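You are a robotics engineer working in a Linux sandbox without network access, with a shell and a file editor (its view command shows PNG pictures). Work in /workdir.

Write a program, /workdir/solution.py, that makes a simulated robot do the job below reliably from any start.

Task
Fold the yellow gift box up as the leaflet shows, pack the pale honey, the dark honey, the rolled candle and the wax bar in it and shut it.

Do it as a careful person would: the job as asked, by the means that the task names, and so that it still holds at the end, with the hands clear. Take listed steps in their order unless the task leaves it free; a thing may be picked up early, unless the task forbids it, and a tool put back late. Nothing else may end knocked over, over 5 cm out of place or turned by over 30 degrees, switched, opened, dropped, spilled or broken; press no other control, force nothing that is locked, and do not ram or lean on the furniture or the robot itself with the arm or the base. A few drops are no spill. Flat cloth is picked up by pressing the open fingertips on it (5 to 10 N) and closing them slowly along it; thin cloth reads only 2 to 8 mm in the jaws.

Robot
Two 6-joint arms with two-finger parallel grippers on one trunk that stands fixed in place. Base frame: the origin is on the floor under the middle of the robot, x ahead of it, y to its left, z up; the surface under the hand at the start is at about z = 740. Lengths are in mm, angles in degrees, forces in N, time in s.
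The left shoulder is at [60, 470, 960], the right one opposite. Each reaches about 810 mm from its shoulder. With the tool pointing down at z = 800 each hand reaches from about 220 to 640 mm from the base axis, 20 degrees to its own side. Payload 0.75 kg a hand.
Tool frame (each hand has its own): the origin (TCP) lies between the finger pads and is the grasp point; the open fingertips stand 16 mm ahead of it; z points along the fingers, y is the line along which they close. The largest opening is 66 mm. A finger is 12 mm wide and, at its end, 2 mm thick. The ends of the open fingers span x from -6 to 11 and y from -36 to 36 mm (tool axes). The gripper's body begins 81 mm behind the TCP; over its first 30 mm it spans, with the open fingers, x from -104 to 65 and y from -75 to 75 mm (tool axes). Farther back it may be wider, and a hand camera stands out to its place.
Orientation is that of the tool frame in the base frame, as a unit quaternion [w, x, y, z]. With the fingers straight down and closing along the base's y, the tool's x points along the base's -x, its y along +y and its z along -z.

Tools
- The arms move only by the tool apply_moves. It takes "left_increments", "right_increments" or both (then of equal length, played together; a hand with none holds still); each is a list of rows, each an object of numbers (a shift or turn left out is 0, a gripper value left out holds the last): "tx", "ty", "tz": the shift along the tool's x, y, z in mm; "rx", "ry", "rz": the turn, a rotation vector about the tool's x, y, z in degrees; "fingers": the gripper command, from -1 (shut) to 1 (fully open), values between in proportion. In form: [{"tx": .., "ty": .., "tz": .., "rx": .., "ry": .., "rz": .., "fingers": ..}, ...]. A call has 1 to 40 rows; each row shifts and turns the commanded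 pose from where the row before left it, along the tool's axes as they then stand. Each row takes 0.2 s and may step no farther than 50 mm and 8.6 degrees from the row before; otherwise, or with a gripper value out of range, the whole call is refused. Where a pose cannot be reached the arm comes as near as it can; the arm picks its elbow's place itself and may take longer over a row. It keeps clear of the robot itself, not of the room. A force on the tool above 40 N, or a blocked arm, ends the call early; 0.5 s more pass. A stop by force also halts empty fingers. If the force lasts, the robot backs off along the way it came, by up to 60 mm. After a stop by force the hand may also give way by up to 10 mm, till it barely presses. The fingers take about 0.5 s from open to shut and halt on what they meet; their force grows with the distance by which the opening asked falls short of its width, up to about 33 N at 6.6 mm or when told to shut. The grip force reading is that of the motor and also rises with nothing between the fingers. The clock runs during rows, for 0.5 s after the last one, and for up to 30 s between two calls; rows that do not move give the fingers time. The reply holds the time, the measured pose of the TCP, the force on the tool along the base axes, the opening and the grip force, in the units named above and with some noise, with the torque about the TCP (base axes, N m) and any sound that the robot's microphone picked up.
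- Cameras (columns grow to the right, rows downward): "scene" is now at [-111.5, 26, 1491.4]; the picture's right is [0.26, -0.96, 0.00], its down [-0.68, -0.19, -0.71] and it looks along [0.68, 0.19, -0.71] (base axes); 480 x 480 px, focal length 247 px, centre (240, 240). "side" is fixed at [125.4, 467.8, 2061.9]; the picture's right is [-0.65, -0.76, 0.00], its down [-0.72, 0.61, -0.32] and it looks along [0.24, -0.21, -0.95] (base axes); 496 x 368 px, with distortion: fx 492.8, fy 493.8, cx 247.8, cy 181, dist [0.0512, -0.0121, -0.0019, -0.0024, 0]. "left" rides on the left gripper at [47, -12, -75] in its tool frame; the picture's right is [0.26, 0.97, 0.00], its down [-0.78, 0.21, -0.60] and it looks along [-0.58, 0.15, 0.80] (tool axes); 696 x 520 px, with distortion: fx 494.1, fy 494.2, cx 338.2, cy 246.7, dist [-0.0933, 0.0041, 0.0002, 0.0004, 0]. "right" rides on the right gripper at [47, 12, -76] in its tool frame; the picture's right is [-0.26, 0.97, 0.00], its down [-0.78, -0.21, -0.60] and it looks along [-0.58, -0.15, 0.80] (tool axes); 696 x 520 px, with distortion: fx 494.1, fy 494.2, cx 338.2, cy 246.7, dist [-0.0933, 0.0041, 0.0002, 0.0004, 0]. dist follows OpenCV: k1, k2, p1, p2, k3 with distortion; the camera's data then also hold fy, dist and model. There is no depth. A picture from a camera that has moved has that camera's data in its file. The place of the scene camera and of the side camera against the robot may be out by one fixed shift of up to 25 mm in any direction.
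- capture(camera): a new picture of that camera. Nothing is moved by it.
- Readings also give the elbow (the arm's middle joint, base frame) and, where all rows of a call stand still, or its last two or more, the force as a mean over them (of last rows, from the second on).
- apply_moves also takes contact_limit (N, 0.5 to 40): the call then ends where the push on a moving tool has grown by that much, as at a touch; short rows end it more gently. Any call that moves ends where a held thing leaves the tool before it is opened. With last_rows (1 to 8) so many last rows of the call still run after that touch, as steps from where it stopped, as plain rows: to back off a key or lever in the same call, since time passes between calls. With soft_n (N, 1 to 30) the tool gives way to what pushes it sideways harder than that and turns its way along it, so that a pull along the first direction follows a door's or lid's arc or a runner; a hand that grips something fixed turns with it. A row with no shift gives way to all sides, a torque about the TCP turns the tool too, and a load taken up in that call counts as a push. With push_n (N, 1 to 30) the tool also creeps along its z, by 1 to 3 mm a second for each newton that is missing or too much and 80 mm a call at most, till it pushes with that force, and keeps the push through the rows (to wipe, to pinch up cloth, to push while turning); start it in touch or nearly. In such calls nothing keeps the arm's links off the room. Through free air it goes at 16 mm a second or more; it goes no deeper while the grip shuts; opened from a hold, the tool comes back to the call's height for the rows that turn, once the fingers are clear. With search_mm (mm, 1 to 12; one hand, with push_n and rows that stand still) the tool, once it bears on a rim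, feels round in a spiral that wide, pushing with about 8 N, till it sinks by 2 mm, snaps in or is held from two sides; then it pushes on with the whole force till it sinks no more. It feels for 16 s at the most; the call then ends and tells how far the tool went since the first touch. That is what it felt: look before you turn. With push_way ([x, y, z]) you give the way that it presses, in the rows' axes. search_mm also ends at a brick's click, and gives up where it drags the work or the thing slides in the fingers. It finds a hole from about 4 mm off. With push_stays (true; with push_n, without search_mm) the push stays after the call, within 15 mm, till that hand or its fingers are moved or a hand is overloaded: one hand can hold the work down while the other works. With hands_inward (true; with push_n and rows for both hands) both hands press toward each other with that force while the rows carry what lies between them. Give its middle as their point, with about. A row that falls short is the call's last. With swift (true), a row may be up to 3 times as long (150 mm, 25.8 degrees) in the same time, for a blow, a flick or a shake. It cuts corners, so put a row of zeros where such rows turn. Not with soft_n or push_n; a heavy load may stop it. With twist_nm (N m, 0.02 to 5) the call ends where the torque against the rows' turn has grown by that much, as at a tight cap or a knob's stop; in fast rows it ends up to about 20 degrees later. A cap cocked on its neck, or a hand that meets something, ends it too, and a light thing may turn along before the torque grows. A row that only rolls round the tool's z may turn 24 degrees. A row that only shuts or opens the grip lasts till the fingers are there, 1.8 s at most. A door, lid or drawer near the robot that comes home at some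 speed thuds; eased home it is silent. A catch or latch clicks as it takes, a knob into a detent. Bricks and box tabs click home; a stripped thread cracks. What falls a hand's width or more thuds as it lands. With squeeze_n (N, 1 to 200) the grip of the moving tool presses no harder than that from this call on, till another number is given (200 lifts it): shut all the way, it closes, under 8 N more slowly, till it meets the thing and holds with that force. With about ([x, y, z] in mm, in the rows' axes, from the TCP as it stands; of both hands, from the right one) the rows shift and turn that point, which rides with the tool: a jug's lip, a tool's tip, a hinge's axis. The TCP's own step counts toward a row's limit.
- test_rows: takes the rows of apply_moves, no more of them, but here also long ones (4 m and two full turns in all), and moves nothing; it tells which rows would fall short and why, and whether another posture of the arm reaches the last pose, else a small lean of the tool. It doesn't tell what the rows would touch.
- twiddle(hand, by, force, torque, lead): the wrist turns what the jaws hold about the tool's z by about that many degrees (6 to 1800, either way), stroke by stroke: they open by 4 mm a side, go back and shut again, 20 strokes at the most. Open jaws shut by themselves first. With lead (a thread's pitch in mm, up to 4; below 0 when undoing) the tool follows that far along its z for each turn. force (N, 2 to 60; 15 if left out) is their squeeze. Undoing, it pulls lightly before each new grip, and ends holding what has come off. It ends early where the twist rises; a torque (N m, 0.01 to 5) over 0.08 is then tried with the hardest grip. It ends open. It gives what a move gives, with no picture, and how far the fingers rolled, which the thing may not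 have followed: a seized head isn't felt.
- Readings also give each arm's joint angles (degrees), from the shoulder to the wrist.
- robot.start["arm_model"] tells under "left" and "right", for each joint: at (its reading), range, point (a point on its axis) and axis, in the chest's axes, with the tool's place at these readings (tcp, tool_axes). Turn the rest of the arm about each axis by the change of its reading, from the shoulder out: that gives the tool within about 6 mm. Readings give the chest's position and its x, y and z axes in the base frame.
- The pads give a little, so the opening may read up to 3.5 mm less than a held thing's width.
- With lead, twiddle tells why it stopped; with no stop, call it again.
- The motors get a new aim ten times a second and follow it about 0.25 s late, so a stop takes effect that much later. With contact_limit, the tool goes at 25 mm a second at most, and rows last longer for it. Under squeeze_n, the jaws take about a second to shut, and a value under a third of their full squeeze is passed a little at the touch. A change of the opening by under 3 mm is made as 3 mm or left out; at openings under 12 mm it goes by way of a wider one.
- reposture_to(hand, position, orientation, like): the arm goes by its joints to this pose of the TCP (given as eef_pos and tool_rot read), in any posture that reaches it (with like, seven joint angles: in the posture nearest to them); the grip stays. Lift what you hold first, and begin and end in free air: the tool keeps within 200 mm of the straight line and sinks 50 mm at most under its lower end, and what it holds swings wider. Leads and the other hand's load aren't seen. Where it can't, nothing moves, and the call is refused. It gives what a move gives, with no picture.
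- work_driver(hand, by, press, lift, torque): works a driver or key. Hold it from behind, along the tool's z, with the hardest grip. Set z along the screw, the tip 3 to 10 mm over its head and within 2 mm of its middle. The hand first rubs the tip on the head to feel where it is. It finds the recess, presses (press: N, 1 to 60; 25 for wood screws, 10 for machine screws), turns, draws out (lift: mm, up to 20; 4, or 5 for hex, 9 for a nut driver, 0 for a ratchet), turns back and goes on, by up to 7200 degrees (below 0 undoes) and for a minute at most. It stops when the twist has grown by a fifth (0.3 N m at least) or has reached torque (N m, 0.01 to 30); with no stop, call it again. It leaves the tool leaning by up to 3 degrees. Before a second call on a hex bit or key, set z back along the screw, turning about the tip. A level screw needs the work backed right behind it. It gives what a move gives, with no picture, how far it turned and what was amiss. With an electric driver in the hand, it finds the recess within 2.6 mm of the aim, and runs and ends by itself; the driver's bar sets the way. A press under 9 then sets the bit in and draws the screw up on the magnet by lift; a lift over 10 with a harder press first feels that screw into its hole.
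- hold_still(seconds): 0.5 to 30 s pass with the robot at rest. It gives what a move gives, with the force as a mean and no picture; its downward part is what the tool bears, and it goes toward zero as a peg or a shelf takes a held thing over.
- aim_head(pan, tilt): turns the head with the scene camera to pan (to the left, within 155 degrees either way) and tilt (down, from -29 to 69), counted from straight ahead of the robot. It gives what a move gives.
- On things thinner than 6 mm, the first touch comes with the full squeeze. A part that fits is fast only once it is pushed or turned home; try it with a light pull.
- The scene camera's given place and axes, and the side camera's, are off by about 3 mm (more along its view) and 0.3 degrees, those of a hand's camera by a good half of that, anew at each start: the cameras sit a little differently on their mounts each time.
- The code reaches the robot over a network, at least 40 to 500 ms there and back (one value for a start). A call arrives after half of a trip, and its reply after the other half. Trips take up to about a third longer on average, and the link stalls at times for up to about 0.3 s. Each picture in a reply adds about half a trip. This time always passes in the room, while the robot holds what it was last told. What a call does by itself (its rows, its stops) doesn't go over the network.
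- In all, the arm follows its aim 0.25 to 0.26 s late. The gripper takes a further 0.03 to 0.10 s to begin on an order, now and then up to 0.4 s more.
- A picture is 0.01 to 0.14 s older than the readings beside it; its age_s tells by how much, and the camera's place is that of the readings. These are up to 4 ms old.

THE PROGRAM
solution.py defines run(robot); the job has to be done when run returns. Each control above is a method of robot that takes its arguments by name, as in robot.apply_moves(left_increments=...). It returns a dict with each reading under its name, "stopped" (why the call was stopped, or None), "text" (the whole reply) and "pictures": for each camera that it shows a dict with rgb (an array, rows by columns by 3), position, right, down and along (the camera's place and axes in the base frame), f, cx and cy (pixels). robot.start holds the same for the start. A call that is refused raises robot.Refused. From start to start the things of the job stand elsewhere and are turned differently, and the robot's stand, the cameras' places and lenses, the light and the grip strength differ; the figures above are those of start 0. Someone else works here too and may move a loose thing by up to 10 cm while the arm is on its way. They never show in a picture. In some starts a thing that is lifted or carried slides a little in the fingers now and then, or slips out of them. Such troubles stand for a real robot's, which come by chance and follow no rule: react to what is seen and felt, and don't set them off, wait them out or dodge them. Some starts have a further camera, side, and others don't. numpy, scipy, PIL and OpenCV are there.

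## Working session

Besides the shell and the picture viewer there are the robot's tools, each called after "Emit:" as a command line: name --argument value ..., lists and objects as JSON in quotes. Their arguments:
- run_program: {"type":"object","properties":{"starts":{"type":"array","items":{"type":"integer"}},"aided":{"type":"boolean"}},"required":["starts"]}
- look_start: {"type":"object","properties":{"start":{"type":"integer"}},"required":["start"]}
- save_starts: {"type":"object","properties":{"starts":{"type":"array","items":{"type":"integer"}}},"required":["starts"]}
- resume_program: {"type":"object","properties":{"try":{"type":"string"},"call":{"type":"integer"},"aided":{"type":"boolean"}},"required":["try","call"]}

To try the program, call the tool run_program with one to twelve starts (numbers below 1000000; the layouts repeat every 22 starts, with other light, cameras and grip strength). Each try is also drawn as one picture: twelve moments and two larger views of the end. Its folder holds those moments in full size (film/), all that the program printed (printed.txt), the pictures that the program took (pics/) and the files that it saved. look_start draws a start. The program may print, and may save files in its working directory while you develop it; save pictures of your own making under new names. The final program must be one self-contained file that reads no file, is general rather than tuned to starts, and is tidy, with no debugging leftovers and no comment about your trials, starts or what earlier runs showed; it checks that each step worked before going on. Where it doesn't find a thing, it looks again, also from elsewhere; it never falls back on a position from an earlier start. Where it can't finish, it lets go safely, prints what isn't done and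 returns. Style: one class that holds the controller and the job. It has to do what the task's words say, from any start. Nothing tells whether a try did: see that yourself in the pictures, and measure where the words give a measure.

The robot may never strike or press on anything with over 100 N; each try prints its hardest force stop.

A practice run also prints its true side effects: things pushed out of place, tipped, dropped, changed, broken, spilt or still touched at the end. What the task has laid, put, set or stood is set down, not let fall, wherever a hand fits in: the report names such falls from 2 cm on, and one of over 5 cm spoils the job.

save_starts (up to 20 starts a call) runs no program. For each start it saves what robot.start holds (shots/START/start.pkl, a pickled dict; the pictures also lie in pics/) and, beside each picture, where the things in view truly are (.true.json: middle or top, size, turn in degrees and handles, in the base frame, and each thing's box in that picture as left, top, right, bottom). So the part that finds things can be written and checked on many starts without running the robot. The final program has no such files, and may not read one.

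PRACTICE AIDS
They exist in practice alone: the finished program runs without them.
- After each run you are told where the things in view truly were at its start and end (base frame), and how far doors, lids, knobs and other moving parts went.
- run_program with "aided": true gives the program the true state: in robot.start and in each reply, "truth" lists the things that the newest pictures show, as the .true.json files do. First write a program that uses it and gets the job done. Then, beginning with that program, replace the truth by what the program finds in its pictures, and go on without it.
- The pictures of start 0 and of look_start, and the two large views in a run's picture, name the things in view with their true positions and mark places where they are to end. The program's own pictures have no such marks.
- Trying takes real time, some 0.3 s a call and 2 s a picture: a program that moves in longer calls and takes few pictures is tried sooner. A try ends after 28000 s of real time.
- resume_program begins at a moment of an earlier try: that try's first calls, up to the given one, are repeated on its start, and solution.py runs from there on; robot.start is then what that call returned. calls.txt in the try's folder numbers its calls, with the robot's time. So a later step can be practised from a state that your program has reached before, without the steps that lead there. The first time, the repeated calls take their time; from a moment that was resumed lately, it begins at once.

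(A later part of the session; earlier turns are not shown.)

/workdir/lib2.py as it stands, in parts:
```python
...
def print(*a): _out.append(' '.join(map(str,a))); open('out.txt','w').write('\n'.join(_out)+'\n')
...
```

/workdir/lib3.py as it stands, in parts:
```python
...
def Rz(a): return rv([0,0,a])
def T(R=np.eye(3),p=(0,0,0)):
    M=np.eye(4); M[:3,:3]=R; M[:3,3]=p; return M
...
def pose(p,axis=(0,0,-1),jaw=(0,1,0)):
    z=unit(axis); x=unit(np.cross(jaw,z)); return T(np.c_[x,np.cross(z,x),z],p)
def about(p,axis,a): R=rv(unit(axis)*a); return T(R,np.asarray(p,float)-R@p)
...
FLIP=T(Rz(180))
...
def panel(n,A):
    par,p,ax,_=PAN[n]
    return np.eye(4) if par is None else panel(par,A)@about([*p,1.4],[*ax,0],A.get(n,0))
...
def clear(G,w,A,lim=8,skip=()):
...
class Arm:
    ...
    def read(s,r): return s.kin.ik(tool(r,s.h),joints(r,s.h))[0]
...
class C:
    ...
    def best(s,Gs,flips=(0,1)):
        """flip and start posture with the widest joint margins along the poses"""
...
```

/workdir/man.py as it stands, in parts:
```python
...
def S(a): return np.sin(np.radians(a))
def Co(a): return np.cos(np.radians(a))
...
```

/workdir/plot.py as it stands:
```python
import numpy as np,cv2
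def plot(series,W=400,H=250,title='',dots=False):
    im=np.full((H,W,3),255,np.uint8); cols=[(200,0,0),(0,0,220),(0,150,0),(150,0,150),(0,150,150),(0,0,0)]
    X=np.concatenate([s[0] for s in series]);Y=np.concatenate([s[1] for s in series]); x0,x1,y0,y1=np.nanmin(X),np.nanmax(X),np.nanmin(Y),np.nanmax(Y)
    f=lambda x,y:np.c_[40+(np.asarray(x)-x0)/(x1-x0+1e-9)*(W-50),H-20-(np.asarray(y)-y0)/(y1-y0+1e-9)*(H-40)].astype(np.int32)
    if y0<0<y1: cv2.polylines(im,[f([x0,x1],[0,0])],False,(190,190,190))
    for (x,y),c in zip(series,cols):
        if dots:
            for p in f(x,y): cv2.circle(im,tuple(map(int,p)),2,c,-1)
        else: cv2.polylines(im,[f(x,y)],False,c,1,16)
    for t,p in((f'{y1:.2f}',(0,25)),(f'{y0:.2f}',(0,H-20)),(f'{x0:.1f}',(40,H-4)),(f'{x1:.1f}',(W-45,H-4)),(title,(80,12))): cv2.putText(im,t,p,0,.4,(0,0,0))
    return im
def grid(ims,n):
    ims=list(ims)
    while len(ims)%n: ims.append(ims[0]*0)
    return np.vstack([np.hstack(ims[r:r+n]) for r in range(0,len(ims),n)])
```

```bash
cd /workdir && ls && cat lib3.py
```

```text
dry.py
lay.py
lib0.py
lib1.py
lib2.py
lib3.py
man.py
mk.sh
pics
plot.py
poses.pkl
pr.sh
runs
seg.py
shots
show.py
solution.py
start0
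t1.py
t10.py
t11.py
t2.py
t3.py
t4.py
t5.py
t6.py
t7.py
t8.py
t9.py
v
import numpy as np, cv2, pickle
from scipy.spatial.transform import Rotation as Rot
np.set_printoptions(precision=1,suppress=True,linewidth=200)
def qR(q): return Rot.from_quat([q[1],q[2],q[3],q[0]]).as_matrix()
def rv(v): return cv2.Rodrigues(np.radians(np.asarray(v,float)))[0]
def lg(R): return Rot.from_matrix(R).as_rotvec(degrees=True)
def Rx(a): return rv([a,0,0])
def Ry(a): return rv([0,a,0])
def Rz(a): return rv([0,0,a])
def T(R=np.eye(3),p=(0,0,0)):
    M=np.eye(4); M[:3,:3]=R; M[:3,3]=p; return M
def inv(M): return T(M[:3,:3].T,-M[:3,:3].T@M[:3,3])
def ap(M,P): return np.asarray(P,float)@M[:3,:3].T+M[:3,3]
DOWN=np.diag([-1.,1,-1])
J=[0,1,3,4,5,6]
def ry(a): c,s=np.cos(np.radians(a)),np.sin(np.radians(a)); return np.array([[c,0,s],[0,1,0],[-s,0,c]])
def rz(a): c,s=np.cos(np.radians(a)),np.sin(np.radians(a)); return np.array([[c,-s,0],[s,c,0],[0,0,1]])
class Kin:
    def __init__(s,start,h):
        m=start['arm_model'][h]; s.rng=np.array(m['range'])[J]; s.sg=-1 if h=='left' else 1
        s.o=np.array([60,-470*s.sg+.1,960.2]); s.up=np.array([59.55,0,300]); s.fore=300.; s.hand=199.8
    def chain(s,q):
        R1=rz(s.sg*q[0]); R2=R1@ry(q[1]); R3=R2@ry(q[2]); R4=R3@rz(s.sg*q[3]); R5=R4@ry(q[4]); R6=R5@rz(s.sg*q[5])
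        e=s.o+R2@s.up; w=e+R3[:,2]*s.fore
        return T(R6,w+R6[:,2]*s.hand),np.array([s.o,s.o,e,e+R3[:,2]*200,w,w+R6[:,2]*105]),np.array([s.sg*R1[:,2],R1[:,1],R1[:,1],s.sg*R3[:,2],R4[:,1],s.sg*R6[:,2]])
    def fk(s,q): return s.chain(q)[0]
    def jac(s,q):
        M,P,A=s.chain(q)
        return M,np.vstack([np.radians(np.cross(A,M[:3,3]-P)).T,A.T])
    def ik(s,G,like,branch=(1,-1)):
        w=G[:3,3]-G[:3,2]*s.hand-s.o; r=np.hypot(w[0],w[1]); d=np.linalg.norm(w); u=np.linalg.norm(s.up); a0=np.degrees(np.arctan2(s.up[0],s.up[2]))
        ac=lambda c:np.degrees(np.arccos(np.clip(c,-1,1))); az=np.degrees(np.arctan2(w[1],w[0]))
        q2=np.degrees(np.arctan2(r,w[2]))-ac((u*u+d*d-s.fore**2)/(2*u*d))-a0; q3=180-ac((u*u+s.fore**2-d*d)/(2*u*s.fore))+a0
        R=(rz(az)@ry(q2+q3)).T@G[:3,:3]; out=[]
        for b in branch:
            q4=np.degrees(np.arctan2(b*R[1,2],b*R[0,2])); q5=b*ac(R[2,2]); X=(rz(q4)@ry(q5)).T@R
            q=np.array([s.sg*az,q2,q3,s.sg*q4,q5,s.sg*np.degrees(np.arctan2(X[1,0],X[0,0]))]); q[[3,5]]+=360*np.round((np.asarray(like)-q)[[3,5]]/360); out.append(q)
        q=min(out,key=lambda q:np.abs(q-like).sum())
        return q,max(0,d-u-s.fore+3,(s.rng[:,0]-q).max(),(q-s.rng[:,1]).max())
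def campose(c): return T(Rot.from_matrix(np.array([c['right'],c['down'],c['along']]).T).as_matrix(),c['position'])
def Kd(c): return np.array([[c['f'],0,c['cx']],[0,c.get('fy',c['f']),c['cy']],[0,0,1.]]),np.array(c.get('dist',[0]*5),float)
def proj(c,Pc):
    K,d=Kd(c); z=np.maximum(Pc[...,2],1e-3); x=Pc[...,0]/z; y=Pc[...,1]/z; r=np.minimum(x*x+y*y,2.0)
    g=1+d[0]*r+d[1]*r*r+d[4]*r**3
    return np.stack([K[0,0]*(x*g+2*d[2]*x*y+d[3]*(r+2*x*x))+K[0,2],K[1,1]*(y*g+d[2]*(r+2*y*y)+2*d[3]*x*y)+K[1,2]],-1)
def rays(c,uv):
    K,d=Kd(c); u=cv2.undistortPoints(np.asarray(uv,float).reshape(-1,1,2),K,d).reshape(-1,2)
    return np.c_[u,np.ones(len(u))]
def tool(r,h): return T(qR(r[h+'_tool_rot']),r[h+'_eef_pos'])
def joints(r,h): return np.array(r[h+'_joint angles'])[J]
_out=[]
def say(*a): _out.append(' '.join(map(str,a))); open('out.txt','w').write('\n'.join(_out)+'\n')
TIP=T(p=[4,0,16])
def unit(v): v=np.asarray(v,float); return v/np.linalg.norm(v)
def pose(p,axis=(0,0,-1),jaw=(0,1,0)):
    z=unit(axis); x=unit(np.cross(jaw,z)); return T(np.c_[x,np.cross(z,x),z],p)
def about(p,axis,a): R=rv(unit(axis)*a); return T(R,np.asarray(p,float)-R@p)
def sh(x=0,y=0,z=0): return T(p=[x,y,z])
FLIP=T(Rz(180))
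def torq(kin,q):
    M,P,A=kin.chain(q); g=np.array([0,0,-9.81e-3])
    ms=[(1,.8,(P[1]+P[2])/2+.2*(P[2]-P[1])),(2,.32,P[2]+(P[3]-P[2])*.55),(3,.41,P[3]+(P[4]-P[3])*.5),(4,.12,P[4]+(P[5]-P[4])*.5),(5,.7,ap(M,[-12,0,-110]))]
    return np.array([sum(A[j]@np.cross(c-P[j],m*g) for k,m,c in ms if k>=j) for j in range(6)])
def lerp(A,G,t): return T(A[:3,:3]@rv(lg(A[:3,:3].T@G[:3,:3])*t),A[:3,3]+(G[:3,3]-A[:3,3])*t)
def sym(h): return h+[(x,-y) for x,y in h[::-1]]
PAN={'base':(None,None,None,sym([(-56.5,93.3),(56.5,93.3)])),
 'fw':('base',(-56.5,0),(0,1),sym([(-56.5,90),(-119.3,90)])),'bw':('base',(56.5,0),(0,-1),sym([(56.5,90),(119.5,90)])),
 'lid':('bw',(119.5,0),(0,-1),sym([(119.5,82),(229.2,82)])),
 'tuck':('lid',(229.2,0),(0,-1),sym([(229.2,78.2),(265,78.2),(273.1,76.7),(280.4,72.2),(285.3,65.6),(287.6,55.2)]))}
for k,s_ in(('l',1),('r',-1)):
    m=lambda P,a=1:[(x*a,y*s_) for x,y in P]; E_=[(59.8,90),(117.3,90),(115.8,117.2),(102.3,142.7),(64.3,142.7),(60,138.5)]
    PAN[k+'fe']=('fw',(0,90*s_),(s_,0),m(E_,-1)); PAN[k+'be']=('bw',(0,90*s_),(s_,0),m(E_))
    PAN[k+'ow']=('base',(0,93.3*s_),(s_,0),m([(-58.2,93.3),(58.2,93.3),(58.2,156.3),(-58.2,156.3)]))
    PAN[k+'wt']=(k+'ow',(0,156.3*s_),(s_,0),m([(-54,156.3),(54,156.3),(54,163.2),(-54,163.2)]))
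    PAN[k+'iw']=(k+'wt',(0,163.2*s_),(s_,0),m([(-53.9,163.2),(53.9,163.2),(51,224.4),(-51,224.4)]))
    PAN[k+'lw']=('lid',(0,82*s_),(s_,0),m([(122.8,82),(123.9,91),(127.7,100),(134.3,109.6),(143.8,118.9),(157.5,129.3),(169.2,136.4),(204.3,136.4),(223.6,82)]))
def panel(n,A):
    par,p,ax,_=PAN[n]
    return np.eye(4) if par is None else panel(par,A)@about([*p,1.4],[*ax,0],A.get(n,0))
def cuboid(x,y,d,st=6):
    g=np.stack(np.meshgrid(*[np.linspace(a,b,int((b-a)/st)+2) for a,b in(x,y,d)],indexing='ij'),-1); m=np.ones(g.shape[:3],bool); m[1:-1,1:-1,1:-1]=0
    return g[m]*[1,1,-1]
BODY=dict(rail=cuboid((-29,21),(-75,75),(97,127)),mount=cuboid((-108,-24),(-28,28),(97,150)),cam=cuboid((16,61),(-35,15),(78,125)),wrist=cuboid((-39,31),(-40,40),(127,230)))
FING=np.array([(u*min(5.2+.4*d,27),v*(2+.305*min(d,70)),-d) for d in np.r_[0:30:3,30:98:5] for u in np.linspace(-1,1,9) for v in(0,.5,1)])
def parts(w): return dict(BODY,fp=FING+[0,w/2,0],fm=(FING+[0,w/2,0])*[1,-1,1])
def pdist(P,poly):
    a=np.array(poly,float); d=np.roll(a,-1,0)-a; r=P[:,None,:2]-a; t=np.clip((r*d).sum(2)/(d*d).sum(1),0,1)
    e=np.linalg.norm(r-t[...,None]*d,axis=2).min(1); c=d[:,0]*r[...,1]-d[:,1]*r[...,0]; e[(c>=0).all(1)|(c<=0).all(1)]=0
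    return np.hypot(e,P[:,2]-1.4)-1.4
def clear(G,w,A,lim=8,skip=()):
    out={}
    for k,P in parts(w).items():
        P=ap(G,P)
        if P[:,2].min()<lim: out[k+'/table']=int(P[:,2].min())
        for n in PAN:
            if n in skip and k[0]=='f': continue
            d=pdist(ap(inv(panel(n,A)),P),PAN[n][3]).min()
            if d<lim: out[k+'/'+n]=int(round(d))
    return out
SAG=np.array([0,.166,.134,.6,.4,0]); FR0=np.array([.21,.63,.46,.2,.29,.31]); FR1=np.array([0,.083,0,.107,.18,0]); STIFF=np.array([2.5,4.2,7,.8,2.5,.5])
class Arm:
    def __init__(s,start,h):
        s.h=h; s.kin=Kin(start,h); s.cmd=tool(start,h); s.cam=inv(s.cmd)@campose(start['pictures'][h]); s.loose=True
        s.off=np.zeros(6); s.shift=np.zeros(3); s.bias=np.zeros(6); s.q=s.read(start); s.dir=np.zeros(6); s.f=1
    def tip(s,q): return T(p=s.shift)@s.kin.fk(q+s.off)@TIP
    def solve(s,G,q):
        q,e=s.kin.ik(T(p=-s.shift)@G@inv(TIP),q+s.off); return q-s.off,e
    def read(s,r): return s.kin.ik(tool(r,s.h),joints(r,s.h))[0]
    def lead(s,q,F=None):
        t=torq(s.kin,q); ff=np.zeros(6) if F is None else s.kin.jac(q)[1][:3].T@np.array(F,float)*.0573; d=s.dir
        return ff/STIFF+(FR0+FR1*np.abs(t-ff))*d-SAG*t+s.bias
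    def row(s,q,f,F=None):
        s.dir=np.clip(s.dir+(q-s.est)/(.06 if F is None else .4),-1,1); s.est=s.q=q
        G=s.kin.fk(q+s.lead(q,F)); D=inv(s.cmd)@G; s.cmd=G; s.f=f
        return dict(zip(('tx','ty','tz','rx','ry','rz','fingers'),map(float,np.r_[D[:3,3],lg(D[:3,:3]),f])))
def short(k): return {'lid':'lid','tuck flap':'tuck','lid flap':'tuck'}.get(k,''.join(w[0] for w in k.split()))
PIV={'row':(0,-93.3),'low':(0,93.3),'fw':(-56.5,0),'bw':(56.5,0)}
class C:
    def __init__(s,robot,state=None):
        s.r=robot; s.last=robot.start; s.log=[]; s.n=0; s.states={}; s.A={}; s.h='L'; s.dry=type(robot).__name__=='Mock'
        if state:
            d,s.box,s.A=pickle.loads(state); s.a={}
            for h in d: s.a[h]=a=Arm.__new__(Arm); a.__dict__=d[h]; a.kin=Kin(robot.start,a.h)
        else: s.a={h[0].upper():Arm(robot.start,h) for h in('left','right')}
    @property
    def arm(s): return s.a[s.h]
    def now(s): return inv(s.box)@s.arm.tip(s.arm.read(s.last))
    def aim(s): return inv(s.box)@s.arm.tip(s.arm.q)
    def width(s): return s.last[s.arm.h+'_gripper_width']
    def path(s,Gs,step=25,turn=5.5):
        a=s.arm; A=s.aim(); q=a.q; out=[]
        for G in Gs:
            n=int(max(1,np.ceil(np.linalg.norm(G[:3,3]-A[:3,3])/step-1e-3),np.ceil(np.linalg.norm(lg(A[:3,:3].T@G[:3,:3]))/turn-1e-3)))
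            for i in range(1,n+1):
                q1,e=a.solve(s.box@lerp(A,G,i/n),q); m=int(np.ceil(np.abs(q1-q).max()/(1.6*turn)+1e-6))
                out+=[q+(q1-q)*j/m for j in range(1,m+1)]; q=q1
                if e>1: say('unreachable',q,round(e))
            A=G
        return out
    def play(s,qs,w=None,F=None,learn=False,**k):
        a=s.arm; q0=a.read(s.last); a.est=(q0 if F is None else a.q).copy(); F=None if F is None else s.box[:3,:3]@F
        fs=np.full(len(qs),a.f) if w is None else np.interp(np.linspace(0,1,len(qs)+1)[1:],np.linspace(0,1,np.size(w)),np.minimum(np.atleast_1d(w)/33-1,1))
        for i in range(0,len(qs),40):
            s.last=s.r.apply_moves(**{a.h+'_increments':[a.row(q,f,F) for q,f in zip(qs[i:i+40],fs[i:])]},**k); s.n+=1
            if s.last['stopped']:
                say(s.n,'STOP',s.last['stopped'][:110]); a.q=a.read(s.last); a.cmd=tool(s.last,a.h); a.bias=a.bias-a.lead(a.q); a.loose=True; break
        if learn:
            q1=a.read(s.last); a.bias+=np.where((np.abs(q1-q0)>.25)|((a.q-q1)*a.dir>0),.7,0)*(a.q-q1)
        s.keep()
        ex=[l for l in s.last['text'].split('\n') if l and not l.startswith(('left','right','clock','chest','head','stop'))]
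        if ex: say(s.n,'text:',ex)
    def go(s,Gs,w=None,step=25,turn=5.5,**k): s.play(s.path([Gs] if isinstance(Gs,np.ndarray) else Gs,step,turn),w,**k)
    def settle(s,G,w=None,n=2):
        s.go(G,w); G=G if isinstance(G,np.ndarray) else G[-1]
        for _ in range(n):
            if np.linalg.norm(s.now()[:3,3]-G[:3,3])<1.0: break
            a=s.arm; e=a.q-a.read(s.last); a.bias+=np.where(e*a.dir>0,.8,0)*e; s.go(G)
        if not s.arm.loose: s.arm.bias*=.5
    def press(s,F,**k):
        a=s.arm; a.dir[1:3]=np.clip(a.kin.jac(a.q)[1][:3].T@s.box[:3,:3]@F*.0573,-1,1)[1:3]; s.play([a.q]*2,F=F,**k)
    def wait(s,t): s.last=s.r.hold_still(seconds=t); s.n+=1; s.keep()
    def best(s,Gs,flips=(0,1)):
        """flip and start posture with the widest joint margins along the poses"""
        a=s.arm; out=[]
        for f in flips:
            for b in(1,-1):
                q=np.zeros(6); qs=[]
                for G in Gs:
                    G=T(p=-a.shift)@s.box@G@(FLIP if f else np.eye(4))@inv(TIP); q,e=a.kin.ik(G,q,(b,)); qs.append(q)
                qs=np.array(qs); m=min((qs-a.kin.rng[:,0]).min(),(a.kin.rng[:,1]-qs).min(),np.abs(qs[:,4]).min(),qs[:,2].min()-15); out.append((m-.01*np.abs(qs[:,3]).max(),f,qs-a.off))
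        return max(out,key=lambda o:o[0])
    def jump(s,G,like=None):
        a=s.arm; q,e=a.solve(s.box@G,a.q if like is None else np.array(like,float)); a.bias=np.zeros(6); a.dir=np.zeros(6); qc=q+a.lead(q); M=a.kin.fk(qc)
        s.last=s.r.reposture_to(hand=a.h,position=M[:3,3].tolist(),orientation=np.roll(Rot.from_matrix(M[:3,:3]).as_quat(),1).tolist(),like=np.insert(qc,2,0).tolist()); s.n+=1
        a.cmd=M; a.q=q; a.loose=False; s.keep()
        if e>1 or s.last['stopped'] or np.abs(a.read(s.last)-q).max()>3: say('jump',q,e,a.read(s.last)-q,s.last['stopped'])
    def swing(s,q1,w=None):
        """by the joints, in free air"""
        q=s.arm.q; n=int(np.ceil(np.abs(q1-q).max()/1.5))+1; qs=[]; A=s.arm.kin.fk(q)
        for i in range(1,n+1):
            qi=q+(q1-q)*i/n; G=s.arm.kin.fk(qi)
            if i==n or np.linalg.norm(G[:3,3]-A[:3,3])>22 or np.linalg.norm(lg(A[:3,:3].T@G[:3,:3]))>4.5: qs.append(qi); A=G
        s.play(qs,w)
    def keep(s): s.states[s.n]=pickle.dumps(({h:{k:v for k,v in a.__dict__.items() if k!='kin'} for h,a in s.a.items()},s.box,s.A)); pickle.dump(s.states,open('states.pkl','wb'))
    def truth(s): return {short(t['name'].replace('yellow gift box ','')) if 'gift box ' in t['name'] else t['name']:t for t in s.last.get('truth',[])}
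    def rep(s,tag=''):
        t=s.truth(); b=t.get('yellow gift box'); B=inv(s.box); A={k:round(v['now']) for k,v in t.items() if 'now' in v}
        ch={k:v for k,v in A.items() if abs(v-s.A.get(k,0))>1.5}; s.A.update(ch); yaw=np.degrees(np.arctan2(s.box[1,0],s.box[0,0]))
        say(s.n,tag,s.aim()[:3,3].round(),'e',(s.now()-s.aim())[:3,3],'F',(B[:3,:3]@s.last[s.arm.h+'_force']).round(),'w',s.width(),'g',round(s.last[s.arm.h+'_grasp_force']),'box',*((ap(B,b['centre']).round(),int((b['yaw']+90-yaw+90)%180-90),b['tilt']) if b else ''),' '.join(f'{k}={v}' for k,v in ch.items())); s.keep()
    def snap(s,c,tag=''):
        r=s.r.capture(camera=c); s.n+=1; p=dict(r['pictures'][c]); s.last=dict(s.last,truth=r.get('truth',[]))
        s.log.append(dict(tag=tag,cam=c,pic=p,read={k:v for k,v in s.last.items() if k!='pictures'},n=s.n,box=s.box,tip=s.box@s.now(),A=dict(s.A))); s.keep()
        pickle.dump(dict(log=s.log),open('log.pkl','wb')); return p
    def rebox(s):
        if s.dry: return
        t=s.truth(); A=[(0,0)]; b=t['yellow gift box']; Bq=[b['centre'][:2]]
        for n,p in PIV.items():
            if n in t: A.append(p); Bq.append(t[n]['pivot'][:2])
        A=np.array(A,float);Bq=np.array(Bq); a=A-A.mean(0);q=Bq-Bq.mean(0); num=(a[:,0]*q[:,1]-a[:,1]*q[:,0]).sum(); den=(a*q).sum(); y=np.radians(b['yaw']+90)
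        if np.cos(y)*s.box[0,0]+np.sin(y)*s.box[1,0]<0: y+=np.pi
        R=Rz(np.degrees(np.arctan2(num+1e4*np.sin(y),den+1e4*np.cos(y)))); s.box=T(R,np.r_[Bq.mean(0)-R[:2,:2]@A.mean(0),740]); s.keep()
def resume(robot,run,n):
    import glob
    c=C(robot,pickle.load(open(glob.glob(f'/workdir/runs/{run:03d}_*/states.pkl')[0],'rb'))[n]); c.n=n; return c
def start0(robot):
    if 'left' not in robot.start['pictures']: robot.start['pictures']=pickle.load(open('/workdir/shots/0/start.pkl','rb'))['pictures']
    c=C(robot); c.box=T(Rz(-14.45),[401,294,740])
    c.a['L'].off=np.array([-.21,-.02,.08,0,1.49,-1.39]); c.a['L'].shift=np.array([4.4,-1.1,0])
    c.a['R'].off=np.array([-.71,-.29,.12,1.76,.97,1.24])
    return c
```

```bash
cd /workdir && cat man.py mk.sh pr.sh dry.py show.py; sed -n '/^def job/,$p' solution.py
```

```text
class Halt(Exception): pass
def run(robot):
    try: job(robot)
    except Halt as e: say('HALT',e)
def S(a): return np.sin(np.radians(a))
def Co(a): return np.cos(np.radians(a))
def drag(c,goal,F=8):
    G=pose([0,0,2.8],jaw=[0,1,0]); D=inv(c.box)@goal
    m,f,qs=c.best([sh(z=60)@G,G,lerp(G,D@G,.5),D@G]); G=G@(FLIP if f else np.eye(4))
    c.jump(sh(z=100)@G,qs[0]); c.settle(sh(z=8)@G,66); c.go(G,step=2); c.go([G]*2,F=[0,0,-F]); c.rep('press')
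    c.go(D@G,step=8,turn=3,F=[0,0,-F]); c.rep('drag'); c.go(sh(z=50)@D@G); c.box=goal; c.rep('up')
def need(c,k,lo,hi=999):
    if not c.dry and not lo<=c.A.get(k,0)<=hi: c.snap('side'); c.snap('left'); raise Halt(f'{k} {c.A.get(k,0)}')
def pinch(c,crease,out,name,tos=(20,56),far=60.5,grip=False,N=13,H=1,sq=7,da=6):
    """crease: point on the crease; out: way from it to the free edge"""
    out=np.array(out,float); ax=np.cross(out,[0,0,1]); B=np.array([*crease,0])+out*(far+2-66)
    def Q0(z,l,w): return about(B+[0,0,z],ax,l)@pose(B+[0,0,z]+out*w/2,jaw=out)
    m,f,qs=c.best([Q0(70,0,66)]+[Q0(2.8,l,62) for l in range(0,max(tos),5)]); say('best',round(m),f); X=FLIP if f else np.eye(4); F=[0,0,-N]; FH=F-out*H
    Q=lambda *a:Q0(*a)@X
    c.swing(qs[0],66); c.settle(Q(8,-3,66)); c.go(Q(2.6,-2.8,66),step=2); c.press(F); c.rep('press')
    for to in tos:
        c.go([Q(2.8,l,65) for l in(-2.8,-2.6,-2.4,-2.2,-2,-1.8,-1.5,-1)],0,F=FH,squeeze_n=sq); c.rep('sq'); tr=[]; w=min(c.width(),64) if not c.dry else 60
        for a in np.r_[da:to-2:da,to]:
            c.go(Q(2.8,a,w),turn=3,F=FH); t=c.truth()
            tr.append(f"{a}:{t.get(name,{}).get('now',0):.0f},{c.width():.1f},{c.last['left_grasp_force']:.0f},{c.last['left_force'][2]:.0f}")
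            if c.width()<w-12 and not c.dry:
                say(*tr); c.rep('lost'); c.go(sh(z=8)@c.aim(),66); c.go(Q(70,0,66))
                if c.arm.loose: c.jump(Q(70,0,66))
                c.snap('side'); c.rebox(); return None
        say(*tr); c.wait(3); a=to*.5; c.go(Q(2.8,a,w),turn=3,F=F); c.go([Q(2.8,a,66)]*3,66,F=F); c.rep('open')
        if to!=tos[-1] or grip: c.go(Q(2.8,-2.5,66),turn=3,F=F); c.rep('back')
    if not grip: c.go([Q(2.8,a,66)@sh(z=-z) for z in(5,70)],step=10); c.rep('off'); return Q
    for w in(56,50,44,34,20,3):
        c.go([Q(2.8,-2.5,w)]*3,w,F=F,squeeze_n=10); c.rep(w)
    return Q
def backwall(c,s=1):
    G0=pose([101.5,124*s,1.4],[-Co(52),-s*S(52),0],[0,0,1]); G0=G0 if G0[1,0]*s<0 else G0@FLIP
    H=lambda th,e,dz=0:sh(z=dz)@panel('lbe' if s>0 else 'rbe',dict(bw=th,lbe=e,rbe=e))@G0
    a=c.A.get('bw',30) if not c.dry else 30
    path=[H(a,30),H(60,25),H(90,0),H(120,-20),H(138,-25)]
    pre=sh(z=-8)@H(a+3,25)
    m,f,qs=c.best([sh(z=120)@pre@sh(z=-50)]+path,(0,)); say('best',m,f,qs[[0,-1]].round())
    c.go(sh(z=70)@c.aim()); c.swing(qs[0],44); c.settle([pre@sh(z=-50),pre]); c.rep('at'); c.snap('side')
    c.go([pre,H(a+3,25),H(a+5,27)],[44,20,0],squeeze_n=200); c.rep('grip')
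    for th,e,dz in((60,22,0),(80,8,-1),(100,-5,-2),(120,-17,-2),(130,-20,-2),(138,-22,-2)):
        c.go(H(th,e,dz),turn=3); c.rep(th)
    c.wait(4); c.rep('held'); c.snap('side')
    c.go([H(120,-15,-1),H(86,0)],turn=3); c.go([H(86,0)]*2,30); c.rep('open'); c.go(H(86,0)@sh(z=-60)); c.rep('off'); c.snap('side')
cd /workdir; cat lib3.py man.py - > solution.py; python3 dry.py $1 && sed 's/  */ /g' /tmp/dry/out.txt | grep -E "^(jump|unreach|CLR|best)" | head -${2:-12}
d=$(ls -d /workdir/runs/* | tail -1); echo $d; cat $d/out.txt | sed 's/  */ /g' | cut -c1-${1:-230}
import sys,pickle,os,runpy,json,glob
from lib3 import *
class Refused(Exception): pass
class Mock:
    Refused=Refused; mock=1; seen=0
    def __init__(s,n):
        s.start=pickle.load(open(f'/workdir/shots/{n}/start.pkl','rb')); s.st=dict(s.start); s.k={h:Kin(s.start,h) for h in('left','right')}
        s.c={h:tool(s.start,h) for h in s.k}; s.n=0
        s.st['truth']=s.start['truth']=json.load(open(f'/workdir/shots/{n}/pics/000_side.true.json'))['things']; s.st['text']=''
    def apply_moves(s,**k):
        s.n+=1
        for h in s.k:
            for i,r in enumerate(k.get(h+'_increments',[])):
                t=[r.get(a,0) for a in('tx','ty','tz')]; w=[r.get(a,0) for a in('rx','ry','rz')]
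                if np.linalg.norm(t)>50 or np.linalg.norm(w)>8.6: print('STEP',s.n,h,i,t,w)
                s.c[h]=s.c[h]@T(rv(w),t); q,e=s.k[h].ik(s.c[h],joints(s.st,h)); s.st[h+'_joint angles']=list(np.insert(q,2,0))
                if e>0 and s.n!=s.seen: s.seen=s.n; print('REACH',s.n,h,i,q,round(e))
                if 'fingers' in r: s.st[h+'_gripper_width']=33*(1+r['fingers'])
            M=s.c[h]; s.st[h+'_eef_pos']=list(M[:3,3]); s.st[h+'_tool_rot']=list(np.roll(Rot.from_matrix(M[:3,:3]).as_quat(),1))
        return dict(s.st)
    def reposture_to(s,hand,position,orientation,like):
        M=s.c[hand]=T(qR(orientation),position); s.st[hand+'_joint angles']=like; s.st[hand+'_eef_pos']=position; s.st[hand+'_tool_rot']=orientation; return dict(s.st)
    def __getattr__(s,a):
        def f(**k): s.n+=1; return dict(s.st)
        return f
os.makedirs('/tmp/dry',exist_ok=True); m=Mock(sys.argv[1] if len(sys.argv)>1 else 0); os.chdir('/tmp/dry')
runpy.run_path('/workdir/solution.py')['run'](m); print('dry ok',m.n)
import sys,glob,pickle,cv2,numpy as np
from plot import grid
run=sorted(glob.glob('runs/*'))[-1] if len(sys.argv)<2 or sys.argv[1]=='-' else glob.glob(f'runs/{sys.argv[1]}*')[0]
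n=int(sys.argv[2]) if len(sys.argv)>2 else 4
L=pickle.load(open(run+'/log.pkl','rb'))['log']
if len(sys.argv)>3: L=[L[i] for i in eval(sys.argv[3])]
W=int(sys.argv[4]) if len(sys.argv)>4 else 348; H=W*3//4; ims=[]
for l in L:
    im=l['pic']['rgb'][...,::-1]
    if l['cam'] in('left','right'): im=im[::-1,::-1]
    if l['cam']=='side': im=im[90:330,90:410]
    if l['cam']=='scene': im=im[150:345,100:360]
    im=cv2.resize(im,(W,H),interpolation=cv2.INTER_AREA if im.shape[1]>W else cv2.INTER_CUBIC).copy(); cv2.putText(im,f"{l['n']} {l['tag']}",(3,14),0,.5,(255,0,255),2); ims.append(im)
cv2.imwrite('v/a.png',grid(ims,n))
def job(robot):
    c=start0(robot); c.jump(c.aim())
    for y in(-102,-102,-102):
        if pinch(c,(56.5,y),(1,0,0),'bw') is not None: break
    c.snap('side'); c.rep(); need(c,'bw',20); c.rebox()
    for k in range(3):
        if pinch(c,(-56.5,-40),(-1,0,0),'fw',far=63,grip=True) is not None: break
    c.snap('side'); c.rep()
```

View /workdir/start0/pics/000_scene.png

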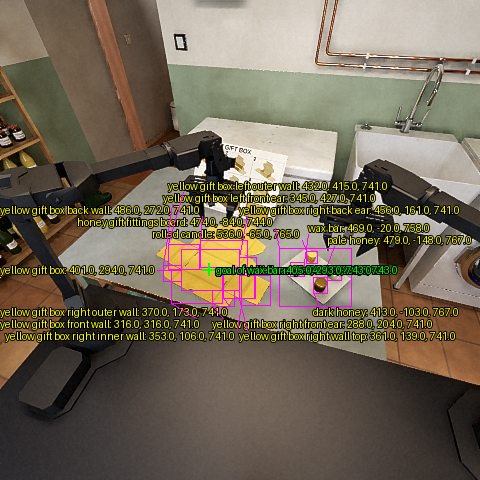

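```bash
cd /workdir && cat t9.py | head -30; cat lay.py | head -30
```

```text
from lib3 import *
exec(open('man.py').read())
st=pickle.load(open('shots/0/start.pkl','rb'))
class R: start=st
c=C(R); k=c.arm.kin; print(np.abs(k.fk(joints(st,'left'))-tool(st,'left')).max())
def Qp(crease,out):
    out=np.array(out,float); ax=np.cross(out,[0,0,1]); B=np.array([*crease,0])
    return [about(B,ax,l)@pose(B+out*33,jaw=out) for l in range(0,57,8)]
def bw(s):
    G0=pose([101.5,122*s,1.4],[-1,-s,0],[0,0,1]); G0=G0 if G0[1,0]*s>0 else G0@FLIP
    H=lambda th,e:panel('lbe' if s>0 else 'rbe',dict(bw=th,lbe=e,rbe=e))@G0
    return [H(33,30)@sh(z=-50),H(33,30),H(45,25),H(60,20),H(75,10),H(90,0),H(105,-5),H(120,-10),H(138,-15)]
fw=[panel('fw',dict(fw=a))@pose([-86,-35,1.4],[1,0,0],[0,0,1]) for a in range(38,140,10)]
M=dict(pinL=(Qp((53,104),(1,0,0)),(0,1)),bwL=(bw(1),(0,)),pinF=(Qp((-53,-40),(-1,0,0)),(0,1)),fw=(fw,(0,1)))
rho=range(-180,180,15); print('     ',' '.join(f'{p:4d}' for p in rho))
for n,(Gs,fl) in M.items():
    print(n)
    for r in(260,310,360,410):
        row=[]
        for p in rho:
            c.box=T(Rz(p),[60+r,470,740]); m,f,qs=c.best(Gs,fl); row.append(f'{int(m):3d}'+('-' if qs[0,4]<0 else ' ') if m>0 else '  . ')
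        print(r,'  ',' '.join(row))
from lib1 import *
from plot import grid
import json,glob
def things(n):
    T={}
    for f in glob.glob(f'shots/{n}/pics/*.true.json'):
        for t in json.load(open(f))['things']: T[t['name']]=t
    return T
if __name__=='__main__':
    ims=[]; s_=.24
    for n in range(20):
        s=pickle.load(open(f'shots/{n}/start.pkl','rb')); t=things(n); b=t.get('yellow gift box inside'); o=t.get('honey gift fittings board')
        if b:
            c=np.array(b['top'][:2])-[60,470]; az=np.degrees(np.arctan2(c[1],c[0]))
            print(n,b['top'][:2],b['yaw']+90,'r',round(np.hypot(*c)),'az',round(az),'rel',round(b['yaw']+90-az),'board',o and o['centre'][:2],o and o['yaw'])
        p=s['pictures']['side']; Y,X=np.meshgrid(np.arange(900,-400,-1/s_),np.arange(1000,0,-1/s_))
        uv=proj(p,ap(inv(campose(p)),np.stack([X,Y,X*0+740],-1))).astype(np.float32)
        im=cv2.remap(p['rgb'][...,::-1].copy(),uv[...,0],uv[...,1],cv2.INTER_CUBIC)
        for y in(470,-470):
            cc=(int((900-y)*s_),int(940*s_)); cv2.circle(im,cc,4,(0,0,255),-1); cv2.circle(im,cc,int(700*s_),(0,0,255),1)
        cv2.line(im,(0,int(815*s_)),(400,int(815*s_)),(255,0,0),1); cv2.putText(im,str(n),(3,18),0,.6,(255,0,255),2); ims.append(im)
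    cv2.imwrite('v/a.png',grid(ims,5))
```

```bash
cd /workdir && cat > tb.py <<'E'
from lib3 import *
exec(open('man.py').read())
st=pickle.load(open('shots/0/start.pkl','rb'))
class R: start=st
c=C(R)
def table(n,Gs,fl=(0,1),rho=range(-30,100,15),rs=(260,310,360,410,470)):
    print(n,'  ',' '.join(f'{p:4d}' for p in rho))
    for r in rs:
        row=[]
        for p in rho:
            c.box=T(Rz(p),[60+r,470,740]); m,f,qs=c.best(Gs,fl); row.append(f'{int(m):3d}'+('-' if qs[0,4]<0 else ' ') if m>0 else '  . ')
        print(r,'  ',' '.join(row))
def Qp(crease,out,w=60):
    out=np.array(out,float); ax=np.cross(out,[0,0,1]); B=np.array([*crease,0])
    return [about(B,ax,l)@pose(B+out*w/2,jaw=out) for l in range(0,57,8)]
E
cat > t12.py <<'E'
from tb import *
table('pinE',Qp((83,87),(0,1,0)))
for sg in(45,52):
  G0=pose([101.5,124,1.4],[-Co(sg),-S(sg),0],[0,0,1]); G0=G0 if G0[1,0]<0 else G0@FLIP
  H=lambda th,e:panel('lbe',dict(bw=th,lbe=e))@G0
  P=[(0,75),(15,65),(30,55),(45,42),(60,28),(75,14),(90,0),(105,-10),(120,-17),(138,-25)]
  table(f'lift{sg}',[H(*p) for p in P[:4]],(0,)); table(f'bw{sg}',[H(*p) for p in P],(0,))
  for th,e in P: print(th,e,'lean',round(np.degrees(np.arccos(-H(th,e)[2,2]))),clear(H(th,e),3,dict(bw=th,lbe=e,lid=-5,fw=83),skip=('lbe',)))
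E
python3 t12.py; python3 lay.py | cut -c1-100
```

```text
pinE     -30  -15    0   15   30   45   60   75   90
260     28   31   31   30   28   25   20   16   12 
310     30   28   26   25   25   24   25   21   17 
360     24   23   21   19   19   19   20   21   22 
410     15   17   14   12   11   12   13   14   16 
470      .    2    3    .    .    .    0    2    6 
lift45     -30  -15    0   15   30   45   60   75   90
260     12   13   15   10    5    8-  13-  18-   5-
310      .    .    4    7    2-  10-  16-  23-  10-
360      .    .    .    .    .    5-  16-  26-  17-
410      .    .    .    .    .    .   12-  25-  22-
470      .    .    .    .    .    .    4-  20-  19-
bw45     -30  -15    0   15   30   45   60   75   90
260     12   12   15   10    5    1    .    .    . 
310      .    .    4    7    1    .    .    .    . 
360      .    .    .    .    .    .    .    .    . 
410      .    .    .    .    .    .    .    .    . 
470      .    .    .    .    .    .    .    .    . 
0 75 lean 47 {}
15 65 lean 37 {}
30 55 lean 31 {}
45 42 lean 33 {}
60 28 lean 39 {'cam/llw': 7}
75 14 lean 43 {'cam/llw': 1}
90 0 lean 45 {'cam/llw': -1}
105 -10 lean 44 {'cam/llw': 1}
120 -17 lean 44 {'cam/llw': 1}
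138 -25 lean 46 {'cam/llw': 1}
lift52     -30  -15    0   15   30   45   60   75   90
260     17   18   16   10    6    8-  14-  13-   1-
310      4    6   11    8    5-  11-  16-  18-   5-
360      .    .    .    4    3-  13-  18-  24-  12-
410      .    .    .    .    .    7-  20-  27-  21-
470      .    .    .    .    .    .   13-  25-  16-
bw52     -30  -15    0   15   30   45   60   75   90
260     17   18   16   10    5    2    .    .    . 
310      4    6   10    7    2    .    .    .    . 
360      .    .    .    4    .    .    .    .    . 
410      .    .    .    .    .    .    .    .    . 
470      .    .    .    .    .    .    .    .    . 
0 75 lean 40 {}
15 65 lean 32 {}
30 55 lean 30 {}
45 42 lean 36 {}
60 28 lean 44 {}
75 14 lean 50 {}
90 0 lean 52 {}
105 -10 lean 51 {}
120 -17 lean 50 {}
138 -25 lean 49 {}
0 [405.0, 293.0] -14.0 r 388 az -27 rel 13 board [474.0, -84.0] 146.0
1 [457.0, 289.0] 20.0 r 436 az -25 rel 45 board [551.0, -37.0] 132.0
2 [409.0, 413.0] -25.0 r 354 az -9 rel -16 board None None
3 [290.0, 341.0] -4.0 r 264 az -29 rel 25 board [372.0, -36.0] -141.0
4 [371.0, 289.0] 13.0 r 360 az -30 rel 43 board [405.0, -93.0] -16.0
5 [296.0, 276.0] 13.0 r 306 az -39 rel 52 board None None
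6 [335.0, 348.0] 0.0 r 301 az -24 rel 24 board None None
7 [428.0, 283.0] -22.0 r 413 az -27 rel 5 board [443.0, -144.0] 44.0
8 [298.0, 207.0] -14.0 r 355 az -48 rel 34 board [324.0, -162.0] 141.0
9 [433.0, 186.0] 39.0 r 469 az -37 rel 76 board [439.0, -135.0] 167.0
10 [418.0, 264.0] 7.0 r 413 az -30 rel 37 board [350.0, -168.0] 167.0
11 [357.0, 103.0] -23.0 r 472 az -51 rel 28 board [316.0, -238.0] 21.0
12 [381.0, 286.0] -29.0 r 370 az -30 rel 1 board None None
13 [354.0, 410.0] 0.0 r 300 az -12 rel 12 board None None
14 [307.0, 408.0] 17.0 r 255 az -14 rel 31 board [374.0, 50.0] 152.0
15 [255.0, 295.0] -4.0 r 262 az -42 rel 38 board None None
16 [367.0, 253.0] 41.0 r 376 az -35 rel 76 board [508.0, -70.0] -94.0
17 [384.0, 300.0] 6.0 r 366 az -28 rel 34 board None None
18 [406.0, 238.0] 21.0 r 417 az -34 rel 55 board None None
19 [269.0, 339.0] 17.0 r 247 az -32 rel 49 board None None
```

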